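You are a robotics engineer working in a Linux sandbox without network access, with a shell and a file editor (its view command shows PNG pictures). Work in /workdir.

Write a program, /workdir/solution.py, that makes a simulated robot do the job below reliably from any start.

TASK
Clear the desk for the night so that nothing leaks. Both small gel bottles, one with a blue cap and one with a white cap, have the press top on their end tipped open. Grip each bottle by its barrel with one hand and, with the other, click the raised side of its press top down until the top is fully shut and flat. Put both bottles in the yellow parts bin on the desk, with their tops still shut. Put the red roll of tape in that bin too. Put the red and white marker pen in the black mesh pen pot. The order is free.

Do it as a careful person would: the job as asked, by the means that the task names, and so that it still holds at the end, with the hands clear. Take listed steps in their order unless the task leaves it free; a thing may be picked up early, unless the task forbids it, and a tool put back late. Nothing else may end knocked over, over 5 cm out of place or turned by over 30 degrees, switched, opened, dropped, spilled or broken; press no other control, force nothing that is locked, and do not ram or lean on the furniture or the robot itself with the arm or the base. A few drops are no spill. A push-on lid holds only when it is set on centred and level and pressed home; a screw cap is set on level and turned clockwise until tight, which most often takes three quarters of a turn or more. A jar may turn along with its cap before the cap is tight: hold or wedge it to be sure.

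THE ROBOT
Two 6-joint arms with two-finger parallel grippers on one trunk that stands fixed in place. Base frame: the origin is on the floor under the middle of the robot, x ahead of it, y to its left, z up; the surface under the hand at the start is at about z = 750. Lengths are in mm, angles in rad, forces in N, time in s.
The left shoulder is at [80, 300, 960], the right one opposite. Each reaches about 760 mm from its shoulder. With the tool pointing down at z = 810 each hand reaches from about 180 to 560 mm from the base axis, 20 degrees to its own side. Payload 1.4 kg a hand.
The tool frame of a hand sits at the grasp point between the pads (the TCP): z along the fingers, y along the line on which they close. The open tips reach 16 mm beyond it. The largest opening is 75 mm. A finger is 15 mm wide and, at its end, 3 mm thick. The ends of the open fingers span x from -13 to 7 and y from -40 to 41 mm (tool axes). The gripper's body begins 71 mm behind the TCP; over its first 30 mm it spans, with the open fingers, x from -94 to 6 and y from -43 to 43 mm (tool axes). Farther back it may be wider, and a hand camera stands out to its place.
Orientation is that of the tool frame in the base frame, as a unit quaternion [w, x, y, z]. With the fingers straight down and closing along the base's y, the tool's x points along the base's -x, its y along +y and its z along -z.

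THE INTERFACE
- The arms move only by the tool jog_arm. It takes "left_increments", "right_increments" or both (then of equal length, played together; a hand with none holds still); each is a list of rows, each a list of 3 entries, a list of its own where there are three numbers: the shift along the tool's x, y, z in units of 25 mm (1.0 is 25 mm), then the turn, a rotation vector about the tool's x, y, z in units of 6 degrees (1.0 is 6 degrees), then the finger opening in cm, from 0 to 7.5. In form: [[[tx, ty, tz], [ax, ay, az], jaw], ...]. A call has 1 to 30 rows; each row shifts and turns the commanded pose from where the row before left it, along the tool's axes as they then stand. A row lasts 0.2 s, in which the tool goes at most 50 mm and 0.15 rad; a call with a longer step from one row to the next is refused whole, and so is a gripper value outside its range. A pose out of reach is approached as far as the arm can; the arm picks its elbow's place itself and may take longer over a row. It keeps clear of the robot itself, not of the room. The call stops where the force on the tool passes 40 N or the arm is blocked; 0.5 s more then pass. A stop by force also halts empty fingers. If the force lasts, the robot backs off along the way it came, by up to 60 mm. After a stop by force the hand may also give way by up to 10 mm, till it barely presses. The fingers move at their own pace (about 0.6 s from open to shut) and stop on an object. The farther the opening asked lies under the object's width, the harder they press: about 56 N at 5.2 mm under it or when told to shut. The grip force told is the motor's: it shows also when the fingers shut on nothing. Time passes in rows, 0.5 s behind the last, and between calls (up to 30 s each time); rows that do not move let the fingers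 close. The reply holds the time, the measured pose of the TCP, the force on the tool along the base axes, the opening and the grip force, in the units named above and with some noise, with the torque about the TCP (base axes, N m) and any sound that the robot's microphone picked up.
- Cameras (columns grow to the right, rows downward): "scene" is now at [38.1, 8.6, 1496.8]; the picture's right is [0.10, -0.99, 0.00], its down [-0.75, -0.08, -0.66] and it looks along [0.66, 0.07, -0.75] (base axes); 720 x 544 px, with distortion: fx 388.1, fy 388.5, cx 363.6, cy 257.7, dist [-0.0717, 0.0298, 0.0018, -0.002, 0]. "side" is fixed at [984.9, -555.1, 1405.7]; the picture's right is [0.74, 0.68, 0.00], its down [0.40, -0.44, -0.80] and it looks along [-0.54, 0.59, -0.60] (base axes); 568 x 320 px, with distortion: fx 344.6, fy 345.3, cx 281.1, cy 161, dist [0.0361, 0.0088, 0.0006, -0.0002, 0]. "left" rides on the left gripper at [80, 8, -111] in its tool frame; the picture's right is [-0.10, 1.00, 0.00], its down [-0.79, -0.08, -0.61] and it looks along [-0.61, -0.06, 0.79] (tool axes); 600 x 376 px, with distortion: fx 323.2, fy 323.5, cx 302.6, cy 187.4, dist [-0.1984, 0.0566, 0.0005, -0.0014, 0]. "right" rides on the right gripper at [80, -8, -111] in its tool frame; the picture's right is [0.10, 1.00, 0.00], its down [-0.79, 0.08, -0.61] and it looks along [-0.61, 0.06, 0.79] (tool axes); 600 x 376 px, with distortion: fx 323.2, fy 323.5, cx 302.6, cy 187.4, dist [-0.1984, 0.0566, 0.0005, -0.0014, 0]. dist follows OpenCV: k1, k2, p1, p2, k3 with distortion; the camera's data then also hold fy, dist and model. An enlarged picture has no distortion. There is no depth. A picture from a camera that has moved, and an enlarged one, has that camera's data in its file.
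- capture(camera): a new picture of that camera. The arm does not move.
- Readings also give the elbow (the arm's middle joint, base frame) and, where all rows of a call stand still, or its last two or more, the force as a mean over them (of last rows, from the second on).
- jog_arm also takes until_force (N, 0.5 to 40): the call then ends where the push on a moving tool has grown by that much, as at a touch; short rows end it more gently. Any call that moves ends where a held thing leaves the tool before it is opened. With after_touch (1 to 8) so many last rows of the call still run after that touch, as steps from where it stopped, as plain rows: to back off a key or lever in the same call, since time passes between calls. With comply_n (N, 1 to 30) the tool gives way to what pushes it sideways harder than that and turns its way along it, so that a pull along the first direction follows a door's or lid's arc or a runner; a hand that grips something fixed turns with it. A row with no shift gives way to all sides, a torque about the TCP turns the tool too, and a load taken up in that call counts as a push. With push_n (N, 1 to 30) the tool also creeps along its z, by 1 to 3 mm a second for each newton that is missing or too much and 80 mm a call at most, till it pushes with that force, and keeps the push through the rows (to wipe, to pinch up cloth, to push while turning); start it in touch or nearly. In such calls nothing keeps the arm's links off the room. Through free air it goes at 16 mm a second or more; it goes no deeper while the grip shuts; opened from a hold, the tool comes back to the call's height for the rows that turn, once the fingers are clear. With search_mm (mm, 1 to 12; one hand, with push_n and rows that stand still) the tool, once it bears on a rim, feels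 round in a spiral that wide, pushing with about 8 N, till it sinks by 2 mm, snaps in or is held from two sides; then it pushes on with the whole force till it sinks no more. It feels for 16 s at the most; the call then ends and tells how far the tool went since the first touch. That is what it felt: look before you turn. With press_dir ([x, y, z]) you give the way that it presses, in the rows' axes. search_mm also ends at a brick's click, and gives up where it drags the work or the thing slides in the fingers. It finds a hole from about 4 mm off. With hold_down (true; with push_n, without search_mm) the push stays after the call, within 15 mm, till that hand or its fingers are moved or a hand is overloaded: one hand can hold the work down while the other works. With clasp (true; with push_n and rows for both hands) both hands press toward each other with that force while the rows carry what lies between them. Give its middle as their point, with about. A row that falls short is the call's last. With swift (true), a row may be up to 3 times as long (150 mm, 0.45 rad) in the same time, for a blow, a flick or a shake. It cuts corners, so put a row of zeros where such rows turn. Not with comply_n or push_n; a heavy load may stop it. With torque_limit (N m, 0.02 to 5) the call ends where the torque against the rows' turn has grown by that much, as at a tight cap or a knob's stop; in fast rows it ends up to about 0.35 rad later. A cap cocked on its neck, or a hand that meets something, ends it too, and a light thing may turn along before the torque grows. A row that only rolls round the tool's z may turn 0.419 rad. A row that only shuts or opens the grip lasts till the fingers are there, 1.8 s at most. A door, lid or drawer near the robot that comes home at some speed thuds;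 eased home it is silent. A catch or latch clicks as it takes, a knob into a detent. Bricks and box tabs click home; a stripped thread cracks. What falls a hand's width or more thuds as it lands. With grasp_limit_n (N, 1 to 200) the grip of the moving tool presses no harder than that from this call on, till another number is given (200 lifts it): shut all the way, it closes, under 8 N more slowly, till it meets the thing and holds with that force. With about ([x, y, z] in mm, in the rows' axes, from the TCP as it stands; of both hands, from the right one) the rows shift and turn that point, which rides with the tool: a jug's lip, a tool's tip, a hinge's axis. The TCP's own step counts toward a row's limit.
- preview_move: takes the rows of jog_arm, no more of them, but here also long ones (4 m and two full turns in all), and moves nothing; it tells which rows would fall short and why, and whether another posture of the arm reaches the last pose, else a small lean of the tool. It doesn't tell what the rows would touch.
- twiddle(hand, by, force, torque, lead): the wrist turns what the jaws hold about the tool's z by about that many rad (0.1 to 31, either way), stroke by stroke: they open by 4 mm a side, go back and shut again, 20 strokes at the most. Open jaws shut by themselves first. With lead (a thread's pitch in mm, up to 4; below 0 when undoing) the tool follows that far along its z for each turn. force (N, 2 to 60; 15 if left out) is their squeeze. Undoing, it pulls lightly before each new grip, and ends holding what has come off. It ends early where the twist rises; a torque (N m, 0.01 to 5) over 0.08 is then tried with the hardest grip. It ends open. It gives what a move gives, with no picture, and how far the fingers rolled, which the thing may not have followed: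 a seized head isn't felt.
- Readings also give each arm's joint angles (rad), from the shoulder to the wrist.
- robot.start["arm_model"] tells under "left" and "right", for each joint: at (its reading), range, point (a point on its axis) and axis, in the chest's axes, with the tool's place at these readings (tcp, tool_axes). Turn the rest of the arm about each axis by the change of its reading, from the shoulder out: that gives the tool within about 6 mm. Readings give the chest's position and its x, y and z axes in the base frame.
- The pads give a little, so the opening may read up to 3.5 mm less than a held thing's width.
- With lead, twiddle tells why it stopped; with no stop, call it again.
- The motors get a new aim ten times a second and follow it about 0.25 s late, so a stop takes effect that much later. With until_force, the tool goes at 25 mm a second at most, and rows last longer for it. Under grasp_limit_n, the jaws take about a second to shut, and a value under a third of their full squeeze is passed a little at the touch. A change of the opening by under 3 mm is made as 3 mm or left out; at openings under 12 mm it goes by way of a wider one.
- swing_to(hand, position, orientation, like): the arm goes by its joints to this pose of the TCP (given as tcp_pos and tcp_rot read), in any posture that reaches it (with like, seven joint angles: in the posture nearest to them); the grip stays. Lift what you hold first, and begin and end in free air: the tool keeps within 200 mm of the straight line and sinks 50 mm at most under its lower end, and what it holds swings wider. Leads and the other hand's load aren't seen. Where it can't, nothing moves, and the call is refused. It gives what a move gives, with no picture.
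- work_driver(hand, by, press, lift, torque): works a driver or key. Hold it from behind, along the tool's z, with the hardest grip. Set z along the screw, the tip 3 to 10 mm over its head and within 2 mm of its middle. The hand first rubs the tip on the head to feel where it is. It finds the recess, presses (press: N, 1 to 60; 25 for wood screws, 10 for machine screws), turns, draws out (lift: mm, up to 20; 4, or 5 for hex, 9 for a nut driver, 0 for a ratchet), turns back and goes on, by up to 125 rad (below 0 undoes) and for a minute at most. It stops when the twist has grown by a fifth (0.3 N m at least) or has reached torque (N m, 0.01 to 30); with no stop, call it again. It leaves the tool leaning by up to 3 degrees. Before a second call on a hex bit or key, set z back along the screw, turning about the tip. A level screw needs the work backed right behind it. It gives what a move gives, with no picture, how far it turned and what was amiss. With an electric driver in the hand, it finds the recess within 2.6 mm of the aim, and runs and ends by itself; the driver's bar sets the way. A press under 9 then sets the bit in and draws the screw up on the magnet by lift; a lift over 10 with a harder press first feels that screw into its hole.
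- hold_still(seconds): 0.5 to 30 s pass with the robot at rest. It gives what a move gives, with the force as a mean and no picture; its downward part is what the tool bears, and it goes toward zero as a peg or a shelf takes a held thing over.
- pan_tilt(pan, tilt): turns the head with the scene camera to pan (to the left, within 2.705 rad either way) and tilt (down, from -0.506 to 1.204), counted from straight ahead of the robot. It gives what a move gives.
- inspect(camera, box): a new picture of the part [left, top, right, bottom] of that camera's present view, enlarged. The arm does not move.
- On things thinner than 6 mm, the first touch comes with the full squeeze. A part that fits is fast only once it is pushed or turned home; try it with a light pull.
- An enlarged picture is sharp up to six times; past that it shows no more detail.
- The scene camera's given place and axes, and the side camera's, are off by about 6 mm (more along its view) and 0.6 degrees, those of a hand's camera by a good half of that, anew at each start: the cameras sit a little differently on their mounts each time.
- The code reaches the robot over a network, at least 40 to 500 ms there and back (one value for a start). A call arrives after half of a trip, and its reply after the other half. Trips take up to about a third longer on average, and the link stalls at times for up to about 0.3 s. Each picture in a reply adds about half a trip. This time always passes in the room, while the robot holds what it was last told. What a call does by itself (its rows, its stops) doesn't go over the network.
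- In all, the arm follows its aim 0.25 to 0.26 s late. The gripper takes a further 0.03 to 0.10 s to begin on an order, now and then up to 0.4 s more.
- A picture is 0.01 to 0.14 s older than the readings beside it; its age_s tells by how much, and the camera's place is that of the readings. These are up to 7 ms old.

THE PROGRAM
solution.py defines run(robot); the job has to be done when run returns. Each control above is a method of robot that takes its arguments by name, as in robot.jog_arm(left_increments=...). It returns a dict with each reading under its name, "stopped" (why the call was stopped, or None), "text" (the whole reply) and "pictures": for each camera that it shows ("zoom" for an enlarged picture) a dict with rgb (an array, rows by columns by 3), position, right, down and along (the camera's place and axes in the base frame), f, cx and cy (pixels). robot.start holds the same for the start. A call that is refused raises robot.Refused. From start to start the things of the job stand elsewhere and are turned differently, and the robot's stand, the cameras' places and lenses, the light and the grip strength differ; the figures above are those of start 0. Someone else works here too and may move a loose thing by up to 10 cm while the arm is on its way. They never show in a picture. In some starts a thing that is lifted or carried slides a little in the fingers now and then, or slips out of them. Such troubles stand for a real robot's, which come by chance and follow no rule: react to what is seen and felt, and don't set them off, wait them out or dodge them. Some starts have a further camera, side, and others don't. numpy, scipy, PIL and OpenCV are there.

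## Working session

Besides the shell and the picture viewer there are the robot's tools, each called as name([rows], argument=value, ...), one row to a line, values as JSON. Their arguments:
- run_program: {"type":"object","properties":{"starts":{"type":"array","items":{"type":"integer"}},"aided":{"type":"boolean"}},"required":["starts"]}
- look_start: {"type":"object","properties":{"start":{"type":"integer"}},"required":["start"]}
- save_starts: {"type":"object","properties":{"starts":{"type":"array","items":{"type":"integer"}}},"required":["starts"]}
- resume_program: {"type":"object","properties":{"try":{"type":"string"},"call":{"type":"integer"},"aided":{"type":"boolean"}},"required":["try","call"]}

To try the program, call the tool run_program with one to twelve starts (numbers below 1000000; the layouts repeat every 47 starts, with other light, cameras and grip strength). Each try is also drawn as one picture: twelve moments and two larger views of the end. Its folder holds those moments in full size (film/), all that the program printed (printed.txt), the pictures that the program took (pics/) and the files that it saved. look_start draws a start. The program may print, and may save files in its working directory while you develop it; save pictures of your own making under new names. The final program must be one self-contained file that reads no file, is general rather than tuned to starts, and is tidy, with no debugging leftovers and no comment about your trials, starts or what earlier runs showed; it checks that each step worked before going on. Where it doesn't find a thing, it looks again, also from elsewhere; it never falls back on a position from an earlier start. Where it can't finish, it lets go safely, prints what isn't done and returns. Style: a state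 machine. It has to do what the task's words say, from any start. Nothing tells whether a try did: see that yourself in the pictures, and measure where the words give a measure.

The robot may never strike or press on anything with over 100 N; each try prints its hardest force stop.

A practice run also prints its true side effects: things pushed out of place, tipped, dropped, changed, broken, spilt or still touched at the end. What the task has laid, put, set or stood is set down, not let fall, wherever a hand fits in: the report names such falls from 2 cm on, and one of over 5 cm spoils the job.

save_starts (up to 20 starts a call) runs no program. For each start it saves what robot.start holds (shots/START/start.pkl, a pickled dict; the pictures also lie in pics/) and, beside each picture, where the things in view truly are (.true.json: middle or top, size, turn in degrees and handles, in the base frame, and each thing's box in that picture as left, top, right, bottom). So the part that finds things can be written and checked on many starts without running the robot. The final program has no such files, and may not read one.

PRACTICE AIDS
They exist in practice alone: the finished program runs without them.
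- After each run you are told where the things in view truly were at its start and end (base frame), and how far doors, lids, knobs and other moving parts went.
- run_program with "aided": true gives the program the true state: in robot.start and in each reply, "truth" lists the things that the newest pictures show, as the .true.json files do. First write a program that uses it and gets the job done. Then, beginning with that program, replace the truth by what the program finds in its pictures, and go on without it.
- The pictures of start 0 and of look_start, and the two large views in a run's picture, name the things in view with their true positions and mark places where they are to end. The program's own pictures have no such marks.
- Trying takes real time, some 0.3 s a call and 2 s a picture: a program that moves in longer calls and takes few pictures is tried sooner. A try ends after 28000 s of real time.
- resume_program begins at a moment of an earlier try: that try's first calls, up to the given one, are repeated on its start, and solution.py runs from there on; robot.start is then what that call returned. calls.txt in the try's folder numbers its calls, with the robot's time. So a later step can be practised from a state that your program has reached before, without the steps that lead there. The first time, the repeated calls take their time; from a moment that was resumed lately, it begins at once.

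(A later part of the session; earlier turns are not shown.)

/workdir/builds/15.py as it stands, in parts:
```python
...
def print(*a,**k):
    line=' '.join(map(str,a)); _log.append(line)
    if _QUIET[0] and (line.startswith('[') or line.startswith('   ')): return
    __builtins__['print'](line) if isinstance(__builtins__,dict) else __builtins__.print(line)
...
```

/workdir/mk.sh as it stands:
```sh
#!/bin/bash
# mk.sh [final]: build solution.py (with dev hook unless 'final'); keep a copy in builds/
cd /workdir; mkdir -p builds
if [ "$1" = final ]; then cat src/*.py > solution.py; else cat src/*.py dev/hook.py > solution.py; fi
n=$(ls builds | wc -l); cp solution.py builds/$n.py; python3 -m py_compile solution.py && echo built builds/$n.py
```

View /workdir/view/s133.png

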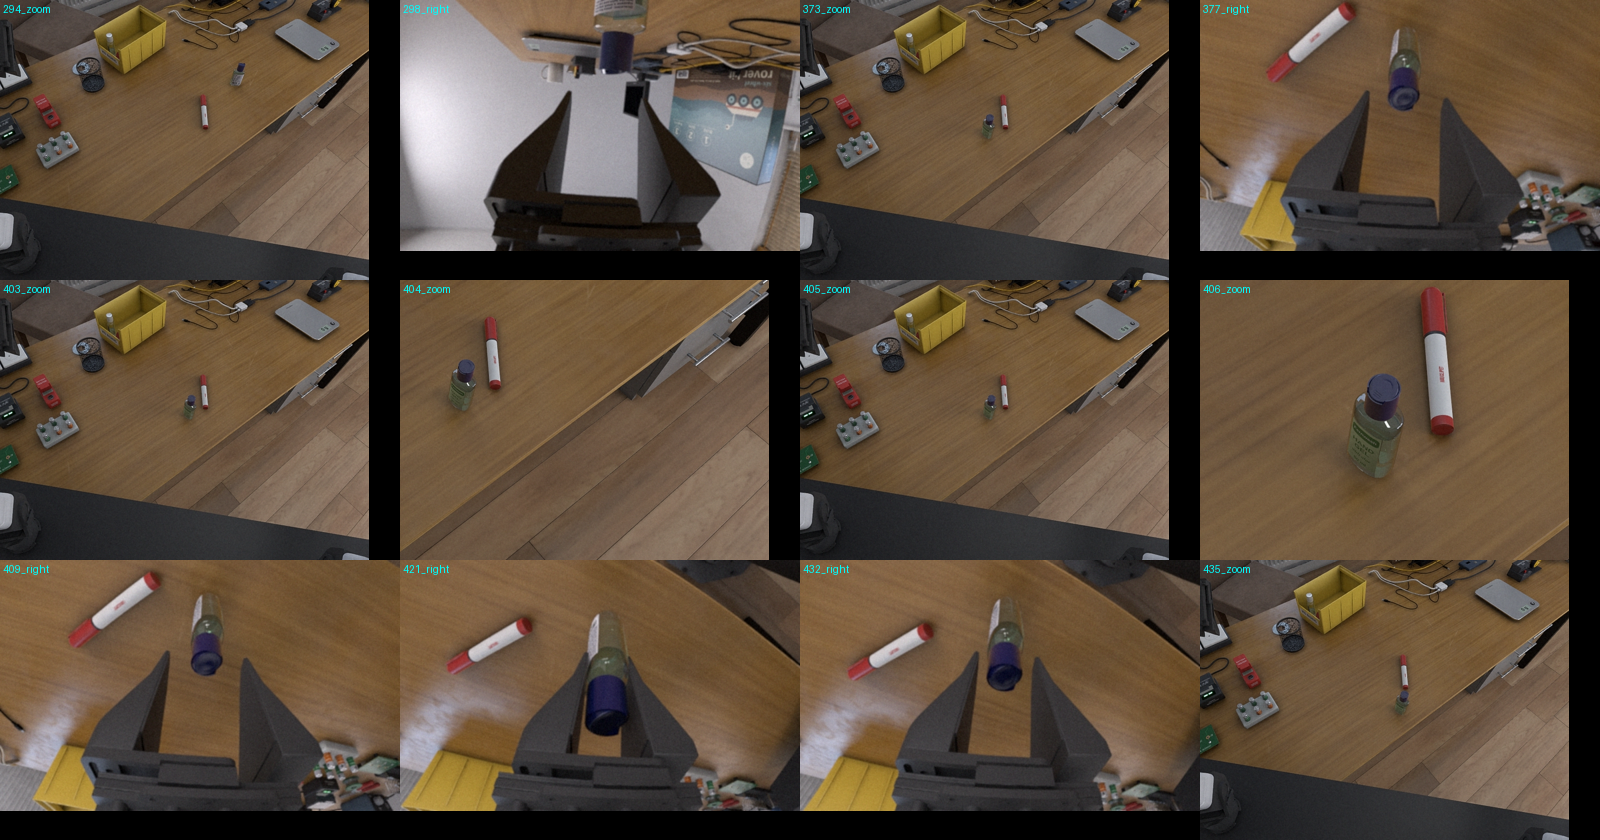

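```bash
cd /workdir && cp solution.py builds_final_14.py.bak && mv builds_final_14.py.bak dev/final14.py && ./mk.sh && cat dev/brief.sh dev/lg.sh && sed -n 1,60p dev/hook.py
```

```text
built builds/17.py
#!/bin/bash
# brief.sh RUN: one token per plan, with widths and troubles
f=$(find /workdir/runs/$1 -name log.txt | head -1)
python3 - "$f" <<'P'
import sys,re
out=[]
for l in open(sys.argv[1]):
    m=re.match(r'\[(\d+)-(\d+) t(\d+) cpu\d+\] (\w+) (.*)',l)
    if m:
        a,b,t,s,r=m.groups()
        if s=='choose' and r:
            k=r.split(); to=re.search(r'-> (\w+)',r); out.append('\n%s %s %s %s %s %s c%s:'%(a,k[0][:2],k[1][0].upper(),k[2],k[3],to.group(1) if to else '',re.search(r'cost (\d+)',r).group(1)))
        elif s in('grip','transport','slide','press'): out.append('%s%s'%(s[0],(re.findall(r'w([\d.]+)$',r) or [''])[0]))
        elif s in('search','calibrate','read_labels','recover'): out.append(s[:4])
    elif 'heard' in l: out.append('<%s>'%l.split('heard:')[1].strip())
    elif l.startswith('trouble') or l.startswith('not done'): out.append('{%s}'%l.strip()[:70])
print(' '.join(out))
P
#!/bin/bash
# lg.sh run [filter]: short log
grep -v '\] choose $' /workdir/runs/$1/log.txt | sed -e 's/; the commanded pose is now the measured one//' -e 's/ cpu[0-9]*//' | cut -c1-${2:-130}


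# ======== dev hook (never part of the final program)
import pickle as _pk, time as _tm, traceback as _tb
_TRUE={'blue bottle':'hand gel bottle','white bottle':'nearly empty gel bottle','tape':'insulating tape','marker':'marker pen','pot':'pen pot','bin':'parts bin'}
np.set_printoptions(precision=1,suppress=True,linewidth=220)
def _pack(rep):
    rep=dict(rep)
    if rep.get('pictures'): rep['pictures']={k:{**p,'rgb':None} for k,p in rep['pictures'].items()}
    return rep
class _Rec:
    def __init__(s,robot):
        s._r=robot; s.start=robot.start; s.Refused=robot.Refused; s.truth={}; s.clock=0; s.n=0; s.pics=0
        s.f=None if type(robot).__name__=='Replay' else open('rec.pkl','wb'); s.note('start',{},robot.start)
    def note(s,name,kw,rep):
        if isinstance(rep,dict):
            t=rep.get('truth') or {}
            s.truth.update(t if isinstance(t,dict) else {x['name']:x for x in t}); s.clock=rep.get('clock',s.clock); s.pics+=bool(rep.get('pictures'))
            if 'heard' in rep.get('text',''): print('      [%d] %s'%(s.n,rep['text'][rep['text'].index('heard'):][:40].split('\n')[0]))
            if rep.get('stopped'): print('      [%d] stopped: %s'%(s.n,rep['stopped']))
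            rep=_pack(rep) if s.f else rep
        if s.f: _pk.dump((name,kw,rep),s.f); s.f.flush()
    def __getattr__(s,name):
        f=getattr(s._r,name)
        def call(**kw):
            s.n+=1
            try: rep=f(**kw)
            except s.Refused as e: print('      [%d] refused %s: %s'%(s.n,name,str(e)[:100])); s.note(name,kw,str(e)); raise
            s.note(name,kw,rep); return rep
        return call
def _errs(job):
    out=[]; tr=job.robot.truth
    for k,t in job.world.things.items():
        x=tr.get(_TRUE[k])
        if t.pose is None: out.append(k[:2]+':?')
        elif x and not t.held:
            d=t.pose[:3,3]-x['centre']; e='%s:%.0f,%.0f'%(k[:2],d[0],d[1])
            if t.lying: e+=',lying'
            if abs(d[2])>3: e+=',z%.0f'%d[2]
            if t.kind in('bottle','marker','bin') and not t.inside: e+='/%.0f'%np.degrees(wrap(yaw_of(t.pose)-np.radians(x['yaw'])))
            if t.kind=='bottle' and not t.shut: e+='(%.2f)'%t.certainty()
            out.append(e)
    return ' '.join(out)
def _wrap(name):
    f=getattr(Job,name)
    def g(self):
        n0,t0=self.robot.n,_tm.process_time()
        try: return f(self)
        finally:
            p=self.plan; s=''
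            if name=='choose':
                if p: s='%s %s %s cost %.0f at %s'%(type(p).__name__,p.arm.side+' '+p.hold.name,p.thing.name,p.cost,p.thing.pose[:2,3])+(' -> %s %s'%(type(p.spot).__name__,p.rest[:3,3]) if isinstance(p,Move) else ' -> %s'%p.track[-1][:2,3] if isinstance(p,Slide) else '')
            else: s=_errs(self)+(' w%.1f'%p.arm.width if p else '')
            print('[%d-%d t%.0f cpu%.0f] %s %s'%(n0,self.robot.n,self.robot.clock,_tm.process_time()-t0,name,s),flush=True)
    g.__name__=name; setattr(Job,name,g)
for _n in 'survey calibrate settle search read_labels choose review approach grip transport set_down slide press let_go recover finish confirm'.split():
    if hasattr(Job,_n): _wrap(_n)
_run=run
_log=[]
def print(*a,**k):
```

run_program(starts=[133], aided=true)

```text
start 133: the program ran to its end; ended at 811 s after 558 calls; force stops 0; side effects: none; picture: runs/039_start133/film.png
truly, at the start (base frame, mm): hand gel bottle middle [716.0, -175.0, 794.0], turned 96.0 degrees; blue press top middle [716.0, -175.0, 850.0], turned to 20.0 degrees (shut 0.0, open 20.0); parts bin middle [834.0, 243.0, 812.0], turned -126.0 degrees; nearly empty gel bottle middle [598.0, 35.0, 794.0], turned -52.0 degrees; white press top middle [597.0, 35.0, 850.0], turned to 20.0 degrees (shut 0.0, open 20.0); insulating tape middle [381.0, 207.0, 759.0], turned 88.0 degrees; marker pen middle [566.0, -69.0, 759.0], turned 7.0 degrees; pen pot middle [629.0, 343.0, 799.0], turned -33.0 degrees; rechargeable battery middle [359.0, 330.0, 778.0], turned 140.0 degrees; rechargeable battery middle [385.0, 355.0, 778.0], turned 29.0 degrees; rechargeable battery middle [334.0, 355.0, 778.0], turned 103.0 degrees; rechargeable battery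 middle [359.0, 380.0, 778.0], turned -8.0 degrees; battery rack middle [346.0, 368.0, 761.0], turned -45.0 degrees; rechargeable battery middle [308.0, 380.0, 778.0], turned 66.0 degrees; test button middle [442.0, 421.0, 786.0], slid to -0.0 (shut 0.0, open 2.0); rechargeable battery middle [334.0, 406.0, 778.0], turned -45.0 degrees
truly, at the end (base frame, mm): hand gel bottle middle [744.0, 258.0, 798.0], turned -76.0 degrees; blue press top middle [744.0, 258.0, 854.0], turned to 0.0 degrees (shut 0.0, open 20.0); parts bin middle [827.0, 236.0, 812.0], turned -127.0 degrees; nearly empty gel bottle middle [845.0, 226.0, 798.0], turned -22.0 degrees; white press top middle [845.0, 226.0, 854.0], turned to 0.0 degrees (shut 0.0, open 20.0); insulating tape middle [793.0, 284.0, 763.0], turned 2.0 degrees; marker pen middle [615.0, 330.0, 820.0], turned 74.0 degrees; pen pot middle [629.0, 343.0, 799.0], turned -33.0 degrees; battery tester lid middle [478.0, 457.0, 806.0], turned to -0.0 degrees (shut 0.0, open 125.0); test button middle [442.0, 421.0, 786.0], slid to -0.0 (shut 0.0, open 2.0); rechargeable battery middle [359.0, 380.0, 778.0], turned -8.0 degrees; rechargeable battery middle [334.0, 406.0, 778.0], turned -45.0 degrees; rechargeable battery middle [385.0, 355.0, 778.0], turned 29.0 degrees; rechargeable battery middle [334.0, 355.0, 778.0], turned 103.0 degrees; rechargeable battery middle [308.0, 380.0, 778.0], turned 66.0 degrees; battery charger lid middle [380.0, 542.0, 807.0], turned to -0.0 degrees (shut 0.0, open 125.0)
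truly, parts that move: blue press top turns from 0 (shut) to 20 (open) degrees: 20 at the start, -0 to 20 on the way, 0 at the end; white press top turns from 0 (shut) to 20 (open) degrees: 20 at the start, -0 to 20 on the way, 0 at the end; test button slides from 0 (shut) to 2 (open) mm: -0 at the start, -0 to -0 on the way, -0 at the end; battery tester lid turns from 0 (shut) to 125 (open) degrees: -0 at the start, -0 to -0 on the way, -0 at the end; battery charger lid turns from 0 (shut) to 125 (open) degrees: -0 at the start, -0 to -0 on the way, -0 at the end
calls 558 pictures 64 clock 810.7
```

```bash
cd /workdir && sed -n 344,362p runs/038_start133/calls.txt | tr '\n' ';'; cat > solution.py <<'E'
def run(robot):
    s = robot.start
    print({k: s[k] for k in ("clock", "right_tcp_pos", "right_force", "right_grip_width", "right_joint angles", "stopped")})
    print(s["text"][:200])
E
```

```text
344 501.3 s swing_to;345 502.1 s swing_to;346 505.0 s jog_arm;347 506.1 s swing_to;348 507.4 s swing_to;349 508.3 s swing_to;350 509.2 s swing_to;351 510.1 s swing_to;352 510.9 s swing_to;353 511.8 s swing_to;354 512.6 s swing_to;355 513.9 s jog_arm;356 514.8 s swing_to;357 515.6 s swing_to;358 516.5 s swing_to;359 517.4 s swing_to;360 518.2 s swing_to;361 523.1 s jog_arm;362 523.9 s swing_to;
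```

resume_program(try="038_start133", call=355, aided=true)

```text
start 133: the program ran to its end; ended at 514 s after 0 calls; force stops 0; side effects: none; picture: runs/040_start133/film.png
truly, at the start (base frame, mm): hand gel bottle middle [716.0, -175.0, 794.0], turned 96.0 degrees; blue press top middle [716.0, -175.0, 850.0], turned to 20.0 degrees (shut 0.0, open 20.0); parts bin middle [834.0, 243.0, 812.0], turned -126.0 degrees; nearly empty gel bottle middle [598.0, 35.0, 794.0], turned -52.0 degrees; white press top middle [597.0, 35.0, 850.0], turned to 20.0 degrees (shut 0.0, open 20.0); insulating tape middle [381.0, 207.0, 759.0], turned 88.0 degrees; marker pen middle [566.0, -69.0, 759.0], turned 7.0 degrees; pen pot middle [629.0, 343.0, 799.0], turned -33.0 degrees; rechargeable battery middle [359.0, 330.0, 778.0], turned 140.0 degrees; rechargeable battery middle [385.0, 355.0, 778.0], turned 29.0 degrees; rechargeable battery middle [334.0, 355.0, 778.0], turned 103.0 degrees; rechargeable battery middle [359.0, 380.0, 778.0], turned -8.0 degrees; battery rack middle [346.0, 368.0, 761.0], turned -45.0 degrees; rechargeable battery middle [308.0, 380.0, 778.0], turned 66.0 degrees; test button middle [442.0, 421.0, 786.0], slid to -0.0 (shut 0.0, open 2.0); rechargeable battery middle [334.0, 406.0, 778.0], turned -45.0 degrees
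truly, at the end (base frame, mm): hand gel bottle middle [467.0, -23.0, 794.0], turned -127.0 degrees; blue press top middle [467.0, -22.0, 850.0], turned to 20.0 degrees (shut 0.0, open 20.0); parts bin middle [828.0, 237.0, 812.0], turned -125.0 degrees; nearly empty gel bottle middle [785.0, 311.0, 798.0], turned 23.0 degrees; white press top middle [785.0, 311.0, 854.0], turned to 0.0 degrees (shut 0.0, open 20.0); insulating tape middle [777.0, 261.0, 763.0], turned 18.0 degrees; marker pen middle [566.0, -69.0, 759.0], turned 7.0 degrees; pen pot middle [629.0, 343.0, 799.0], turned -33.0 degrees; gel bottle cap middle [467.0, -23.0, 836.0], turned -127.0 degrees; battery tester lid middle [478.0, 457.0, 806.0], turned to -0.0 degrees (shut 0.0, open 125.0); test button middle [442.0, 421.0, 786.0], slid to -0.0 (shut 0.0, open 2.0); rechargeable battery middle [359.0, 380.0, 778.0], turned -8.0 degrees; rechargeable battery middle [334.0, 406.0, 778.0], turned -45.0 degrees; rechargeable battery middle [385.0, 355.0, 778.0], turned 29.0 degrees; battery charger lid middle [380.0, 542.0, 807.0], turned to -0.0 degrees (shut 0.0, open 125.0); rechargeable battery middle [334.0, 355.0, 778.0], turned 103.0 degrees
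truly, parts that move: blue press top turns from 0 (shut) to 20 (open) degrees: 20 at the start, 20 to 20 on the way, 20 at the end; white press top turns from 0 (shut) to 20 (open) degrees: 20 at the start, -0 to 20 on the way, 0 at the end; test button slides from 0 (shut) to 2 (open) mm: -0 at the start, -0 to -0 on the way, -0 at the end; battery tester lid turns from 0 (shut) to 125 (open) degrees: -0 at the start, -0 to -0 on the way, -0 at the end; battery charger lid turns from 0 (shut) to 125 (open) degrees: -0 at the start, -0 to -0 on the way, -0 at the end
{'clock': 513.9, 'right_tcp_pos': [466.2, -5.7, 889.6], 'right_force': [-1.1, -1.1, -0.8], 'right_grip_width': 16.1, 'right_joint angles': [0.648, 1.018, 0.0, 0.654, 1.272, 1.539, -0.361], 'stopped': None}
clock: 513.9
left_tcp_pos: [381.2, 402.2, 1062.5]
left_tcp_rot: [0.311, -0.111, 0.943, 0.034]
left_force: [-0.7, -0.3, 0.1]
left_mean force: [0.19, -0.01, -0.13]
left_ft_torque: [-0.02, -0.02, 0.01]
l
```

```bash
cd /workdir && grep -n -A22 "def escape" src/f_plan.py; cat > solution.py <<'E'
def run(robot):
    s = robot.start
    print({k: s[k] for k in ("clock", "right_tcp_pos", "right_force", "right_grip_width", "right_joint angles", "stopped")})
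E
```

```text
196:    def escape(self, arm):
197-        """A pose a short, straight way up and away from whatever a hand is near."""
198-        def poses(x):
199-            way = unit(np.c_[x[:, :2], np.ones(len(x))])
200-            return shifted(arm.pose, way[:, None] * np.linspace(10, 60, 6)[:, None])
201-
202-        def cost(x):
203-            q = arm.joints_for(poses(x))
204-            gaps = self.gaps(self.body(arm, q, arm.width, arm.load), other=arm.other, hollow=self.world.standing())
205-            return ((np.maximum(15 - gaps[..., :-1], 0) ** 2).sum((1, 2)) + 5 * (x * x).sum(1)
206-                    + barrier(-0.03 - arm.room(q).min(1), 500))
207-        return poses(search(cost, [(-1.5, 1.5)] * 2, self.rng, 150, 2, 3)[0])[0, -1]
208-
209-    def aside(self, arm):
210-        """A posture high at the arm's own side, in which its load leans about as it does now."""
211-        def postures(x):
212-            turn = spin("z", x[:, 3]) @ arm.pose[:3, :3] @ spin("y", x[:, 4])
213-            return arm.joints_for(frame(park_pose(arm)[:3, 3] + x[:, :3], turn))[:, None]
214-
215-        def cost(x):
216-            q = postures(x)
217-            cheap = self.joint_cost(arm, q) + np.linalg.norm(x * [1, 1, 1, 60, 400], axis=1) / 10
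218-            return staged(cheap, lambda i: self.crowding(self.gaps(self.body(arm, q[i], arm.width, arm.load))), 100)
```

resume_program(try="038_start133", call=352)

```text
start 133: the program ran to its end; ended at 511 s after 0 calls; force stops 0; side effects: none; picture: runs/041_start133/film.png
truly, at the start (base frame, mm): hand gel bottle middle [716.0, -175.0, 794.0], turned 96.0 degrees; blue press top middle [716.0, -175.0, 850.0], turned to 20.0 degrees (shut 0.0, open 20.0); parts bin middle [834.0, 243.0, 812.0], turned -126.0 degrees; nearly empty gel bottle middle [598.0, 35.0, 794.0], turned -52.0 degrees; white press top middle [597.0, 35.0, 850.0], turned to 20.0 degrees (shut 0.0, open 20.0); insulating tape middle [381.0, 207.0, 759.0], turned 88.0 degrees; marker pen middle [566.0, -69.0, 759.0], turned 7.0 degrees; pen pot middle [629.0, 343.0, 799.0], turned -33.0 degrees; rechargeable battery middle [359.0, 330.0, 778.0], turned 140.0 degrees; rechargeable battery middle [385.0, 355.0, 778.0], turned 29.0 degrees; rechargeable battery middle [334.0, 355.0, 778.0], turned 103.0 degrees; rechargeable battery middle [359.0, 380.0, 778.0], turned -8.0 degrees; battery rack middle [346.0, 368.0, 761.0], turned -45.0 degrees; rechargeable battery middle [308.0, 380.0, 778.0], turned 66.0 degrees; test button middle [442.0, 421.0, 786.0], slid to -0.0 (shut 0.0, open 2.0); rechargeable battery middle [334.0, 406.0, 778.0], turned -45.0 degrees
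truly, at the end (base frame, mm): hand gel bottle middle [467.0, -23.0, 794.0], turned -127.0 degrees; blue press top middle [467.0, -22.0, 850.0], turned to 20.0 degrees (shut 0.0, open 20.0); parts bin middle [828.0, 237.0, 812.0], turned -125.0 degrees; nearly empty gel bottle middle [785.0, 311.0, 798.0], turned 23.0 degrees; white press top middle [785.0, 311.0, 854.0], turned to 0.0 degrees (shut 0.0, open 20.0); insulating tape middle [777.0, 261.0, 763.0], turned 18.0 degrees; marker pen middle [566.0, -69.0, 759.0], turned 7.0 degrees; pen pot middle [629.0, 343.0, 799.0], turned -33.0 degrees; gel bottle cap middle [467.0, -23.0, 836.0], turned -127.0 degrees; battery tester lid middle [478.0, 457.0, 806.0], turned to -0.0 degrees (shut 0.0, open 125.0); test button middle [442.0, 421.0, 786.0], slid to -0.0 (shut 0.0, open 2.0); rechargeable battery middle [359.0, 380.0, 778.0], turned -8.0 degrees; rechargeable battery middle [334.0, 406.0, 778.0], turned -45.0 degrees; rechargeable battery middle [385.0, 355.0, 778.0], turned 29.0 degrees; battery charger lid middle [380.0, 542.0, 807.0], turned to -0.0 degrees (shut 0.0, open 125.0); rechargeable battery middle [334.0, 355.0, 778.0], turned 103.0 degrees
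truly, parts that move: blue press top turns from 0 (shut) to 20 (open) degrees: 20 at the start, 20 to 20 on the way, 20 at the end; white press top turns from 0 (shut) to 20 (open) degrees: 20 at the start, -0 to 20 on the way, 0 at the end; test button slides from 0 (shut) to 2 (open) mm: -0 at the start, -0 to -0 on the way, -0 at the end; battery tester lid turns from 0 (shut) to 125 (open) degrees: -0 at the start, -0 to -0 on the way, -0 at the end; battery charger lid turns from 0 (shut) to 125 (open) degrees: -0 at the start, -0 to -0 on the way, -0 at the end
{'clock': 510.9, 'right_tcp_pos': [465.1, -5.9, 885.8], 'right_force': [6.5, 4.6, 0.4], 'right_grip_width': 6.2, 'right_joint angles': [0.649, 1.019, 0.0, 0.665, 1.265, 1.539, -0.361], 'stopped': 'stopped (right hand): the held thing left the tool; the commanded pose is now the measured one'}
```

resume_program(try="038_start133", call=359)

```text
start 133: the program ran to its end; ended at 517 s after 0 calls; force stops 0; side effects: none; picture: runs/042_start133/film.png
truly, at the start (base frame, mm): hand gel bottle middle [716.0, -175.0, 794.0], turned 96.0 degrees; blue press top middle [716.0, -175.0, 850.0], turned to 20.0 degrees (shut 0.0, open 20.0); parts bin middle [834.0, 243.0, 812.0], turned -126.0 degrees; nearly empty gel bottle middle [598.0, 35.0, 794.0], turned -52.0 degrees; white press top middle [597.0, 35.0, 850.0], turned to 20.0 degrees (shut 0.0, open 20.0); insulating tape middle [381.0, 207.0, 759.0], turned 88.0 degrees; marker pen middle [566.0, -69.0, 759.0], turned 7.0 degrees; pen pot middle [629.0, 343.0, 799.0], turned -33.0 degrees; rechargeable battery middle [359.0, 330.0, 778.0], turned 140.0 degrees; rechargeable battery middle [385.0, 355.0, 778.0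], turned 29.0 degrees; rechargeable battery middle [334.0, 355.0, 778.0], turned 103.0 degrees; rechargeable battery middle [359.0, 380.0, 778.0], turned -8.0 degrees; battery rack middle [346.0, 368.0, 761.0], turned -45.0 degrees; rechargeable battery middle [308.0, 380.0, 778.0], turned 66.0 degrees; test button middle [442.0, 421.0, 786.0], slid to -0.0 (shut 0.0, open 2.0); rechargeable battery middle [334.0, 406.0, 778.0], turned -45.0 degrees
truly, at the end (base frame, mm): hand gel bottle middle [467.0, -23.0, 794.0], turned -127.0 degrees; blue press top middle [467.0, -22.0, 850.0], turned to 20.0 degrees (shut 0.0, open 20.0); parts bin middle [828.0, 237.0, 812.0], turned -125.0 degrees; nearly empty gel bottle middle [785.0, 311.0, 798.0], turned 23.0 degrees; white press top middle [785.0, 311.0, 854.0], turned to 0.0 degrees (shut 0.0, open 20.0); insulating tape middle [777.0, 261.0, 763.0], turned 18.0 degrees; marker pen middle [566.0, -69.0, 759.0], turned 7.0 degrees; pen pot middle [629.0, 343.0, 799.0], turned -33.0 degrees; gel bottle cap middle [467.0, -23.0, 836.0], turned -127.0 degrees; battery tester lid middle [478.0, 457.0, 806.0], turned to -0.0 degrees (shut 0.0, open 125.0); test button middle [442.0, 421.0, 786.0], slid to -0.0 (shut 0.0, open 2.0); rechargeable battery middle [359.0, 380.0, 778.0], turned -8.0 degrees; rechargeable battery middle [334.0, 406.0, 778.0], turned -45.0 degrees; rechargeable battery middle [385.0, 355.0, 778.0], turned 29.0 degrees; battery charger lid middle [380.0, 542.0, 807.0], turned to -0.0 degrees (shut 0.0, open 125.0); rechargeable battery middle [334.0, 355.0, 778.0], turned 103.0 degrees
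truly, parts that move: blue press top turns from 0 (shut) to 20 (open) degrees: 20 at the start, 20 to 20 on the way, 20 at the end; white press top turns from 0 (shut) to 20 (open) degrees: 20 at the start, 0 to 20 on the way, 0 at the end; test button slides from 0 (shut) to 2 (open) mm: -0 at the start, -0 to -0 on the way, -0 at the end; battery tester lid turns from 0 (shut) to 125 (open) degrees: -0 at the start, -0 to -0 on the way, -0 at the end; battery charger lid turns from 0 (shut) to 125 (open) degrees: -0 at the start, -0 to -0 on the way, -0 at the end
{'clock': 517.4, 'right_tcp_pos': [470.2, 11.1, 948.6], 'right_force': [-8.9, -7.6, -5.6], 'right_grip_width': 16.1, 'right_joint angles': [0.668, 0.997, 0.0, 0.463, 1.363, 1.541, -0.344], 'stopped': None}
```

resume_program(try="038_start133", call=358)

```text
start 133: the program ran to its end; ended at 517 s after 0 calls; force stops 0; side effects: none; picture: runs/043_start133/film.png
truly, at the start (base frame, mm): hand gel bottle middle [716.0, -175.0, 794.0], turned 96.0 degrees; blue press top middle [716.0, -175.0, 850.0], turned to 20.0 degrees (shut 0.0, open 20.0); parts bin middle [834.0, 243.0, 812.0], turned -126.0 degrees; nearly empty gel bottle middle [598.0, 35.0, 794.0], turned -52.0 degrees; white press top middle [597.0, 35.0, 850.0], turned to 20.0 degrees (shut 0.0, open 20.0); insulating tape middle [381.0, 207.0, 759.0], turned 88.0 degrees; marker pen middle [566.0, -69.0, 759.0], turned 7.0 degrees; pen pot middle [629.0, 343.0, 799.0], turned -33.0 degrees; rechargeable battery middle [359.0, 330.0, 778.0], turned 140.0 degrees; rechargeable battery middle [385.0, 355.0, 778.0], turned 29.0 degrees; rechargeable battery middle [334.0, 355.0, 778.0], turned 103.0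 degrees; rechargeable battery middle [359.0, 380.0, 778.0], turned -8.0 degrees; battery rack middle [346.0, 368.0, 761.0], turned -45.0 degrees; rechargeable battery middle [308.0, 380.0, 778.0], turned 66.0 degrees; test button middle [442.0, 421.0, 786.0], slid to -0.0 (shut 0.0, open 2.0); rechargeable battery middle [334.0, 406.0, 778.0], turned -45.0 degrees
truly, at the end (base frame, mm): hand gel bottle middle [467.0, -23.0, 794.0], turned -127.0 degrees; blue press top middle [467.0, -22.0, 850.0], turned to 20.0 degrees (shut 0.0, open 20.0); parts bin middle [828.0, 237.0, 812.0], turned -125.0 degrees; nearly empty gel bottle middle [785.0, 311.0, 798.0], turned 23.0 degrees; white press top middle [785.0, 311.0, 854.0], turned to 0.0 degrees (shut 0.0, open 20.0); insulating tape middle [777.0, 261.0, 763.0], turned 18.0 degrees; marker pen middle [566.0, -69.0, 759.0], turned 7.0 degrees; pen pot middle [629.0, 343.0, 799.0], turned -33.0 degrees; gel bottle cap middle [467.0, -23.0, 836.0], turned -127.0 degrees; battery tester lid middle [478.0, 457.0, 806.0], turned to -0.0 degrees (shut 0.0, open 125.0); test button middle [442.0, 421.0, 786.0], slid to -0.0 (shut 0.0, open 2.0); rechargeable battery middle [359.0, 380.0, 778.0], turned -8.0 degrees; rechargeable battery middle [334.0, 406.0, 778.0], turned -45.0 degrees; rechargeable battery middle [385.0, 355.0, 778.0], turned 29.0 degrees; battery charger lid middle [380.0, 542.0, 807.0], turned to -0.0 degrees (shut 0.0, open 125.0); rechargeable battery middle [334.0, 355.0, 778.0], turned 103.0 degrees
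truly, parts that move: blue press top turns from 0 (shut) to 20 (open) degrees: 20 at the start, 20 to 20 on the way, 20 at the end; white press top turns from 0 (shut) to 20 (open) degrees: 20 at the start, 0 to 20 on the way, 0 at the end; test button slides from 0 (shut) to 2 (open) mm: -0 at the start, -0 to -0 on the way, -0 at the end; battery tester lid turns from 0 (shut) to 125 (open) degrees: -0 at the start, -0 to -0 on the way, -0 at the end; battery charger lid turns from 0 (shut) to 125 (open) degrees: -0 at the start, -0 to -0 on the way, -0 at the end
{'clock': 516.5, 'right_tcp_pos': [458.4, -2.0, 933.1], 'right_force': [-9.2, -7.9, -3.4], 'right_grip_width': 16.1, 'right_joint angles': [0.661, 0.99, 0.0, 0.532, 1.388, 1.539, -0.349], 'stopped': None}
```

resume_program(try="038_start133", call=356)

```text
start 133: the program ran to its end; ended at 515 s after 0 calls; force stops 0; side effects: none; picture: runs/044_start133/film.png
truly, at the start (base frame, mm): hand gel bottle middle [716.0, -175.0, 794.0], turned 96.0 degrees; blue press top middle [716.0, -175.0, 850.0], turned to 20.0 degrees (shut 0.0, open 20.0); parts bin middle [834.0, 243.0, 812.0], turned -126.0 degrees; nearly empty gel bottle middle [598.0, 35.0, 794.0], turned -52.0 degrees; white press top middle [597.0, 35.0, 850.0], turned to 20.0 degrees (shut 0.0, open 20.0); insulating tape middle [381.0, 207.0, 759.0], turned 88.0 degrees; marker pen middle [566.0, -69.0, 759.0], turned 7.0 degrees; pen pot middle [629.0, 343.0, 799.0], turned -33.0 degrees; rechargeable battery middle [359.0, 330.0, 778.0], turned 140.0 degrees; rechargeable battery middle [385.0, 355.0, 778.0], turned 29.0 degrees; rechargeable battery middle [334.0, 355.0, 778.0], turned 103.0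 degrees; rechargeable battery middle [359.0, 380.0, 778.0], turned -8.0 degrees; battery rack middle [346.0, 368.0, 761.0], turned -45.0 degrees; rechargeable battery middle [308.0, 380.0, 778.0], turned 66.0 degrees; test button middle [442.0, 421.0, 786.0], slid to -0.0 (shut 0.0, open 2.0); rechargeable battery middle [334.0, 406.0, 778.0], turned -45.0 degrees
truly, at the end (base frame, mm): hand gel bottle middle [467.0, -23.0, 794.0], turned -127.0 degrees; blue press top middle [467.0, -22.0, 850.0], turned to 20.0 degrees (shut 0.0, open 20.0); parts bin middle [828.0, 237.0, 812.0], turned -125.0 degrees; nearly empty gel bottle middle [785.0, 311.0, 798.0], turned 23.0 degrees; white press top middle [785.0, 311.0, 854.0], turned to 0.0 degrees (shut 0.0, open 20.0); insulating tape middle [777.0, 261.0, 763.0], turned 18.0 degrees; marker pen middle [566.0, -69.0, 759.0], turned 7.0 degrees; pen pot middle [629.0, 343.0, 799.0], turned -33.0 degrees; gel bottle cap middle [467.0, -23.0, 836.0], turned -127.0 degrees; battery tester lid middle [478.0, 457.0, 806.0], turned to -0.0 degrees (shut 0.0, open 125.0); test button middle [442.0, 421.0, 786.0], slid to -0.0 (shut 0.0, open 2.0); rechargeable battery middle [359.0, 380.0, 778.0], turned -8.0 degrees; rechargeable battery middle [334.0, 406.0, 778.0], turned -45.0 degrees; rechargeable battery middle [385.0, 355.0, 778.0], turned 29.0 degrees; battery charger lid middle [380.0, 542.0, 807.0], turned to -0.0 degrees (shut 0.0, open 125.0); rechargeable battery middle [334.0, 355.0, 778.0], turned 103.0 degrees
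truly, parts that move: blue press top turns from 0 (shut) to 20 (open) degrees: 20 at the start, 20 to 20 on the way, 20 at the end; white press top turns from 0 (shut) to 20 (open) degrees: 20 at the start, 0 to 20 on the way, 0 at the end; test button slides from 0 (shut) to 2 (open) mm: -0 at the start, -0 to -0 on the way, -0 at the end; battery tester lid turns from 0 (shut) to 125 (open) degrees: -0 at the start, -0 to -0 on the way, -0 at the end; battery charger lid turns from 0 (shut) to 125 (open) degrees: -0 at the start, -0 to -0 on the way, -0 at the end
{'clock': 514.8, 'right_tcp_pos': [461.0, -7.1, 904.7], 'right_force': [4.3, 2.6, -0.9], 'right_grip_width': 16.1, 'right_joint angles': [0.651, 1.0, 0.0, 0.625, 1.319, 1.539, -0.356], 'stopped': None}
```

```bash
cd /workdir
./mk.sh
```

```text
built builds/18.py
```

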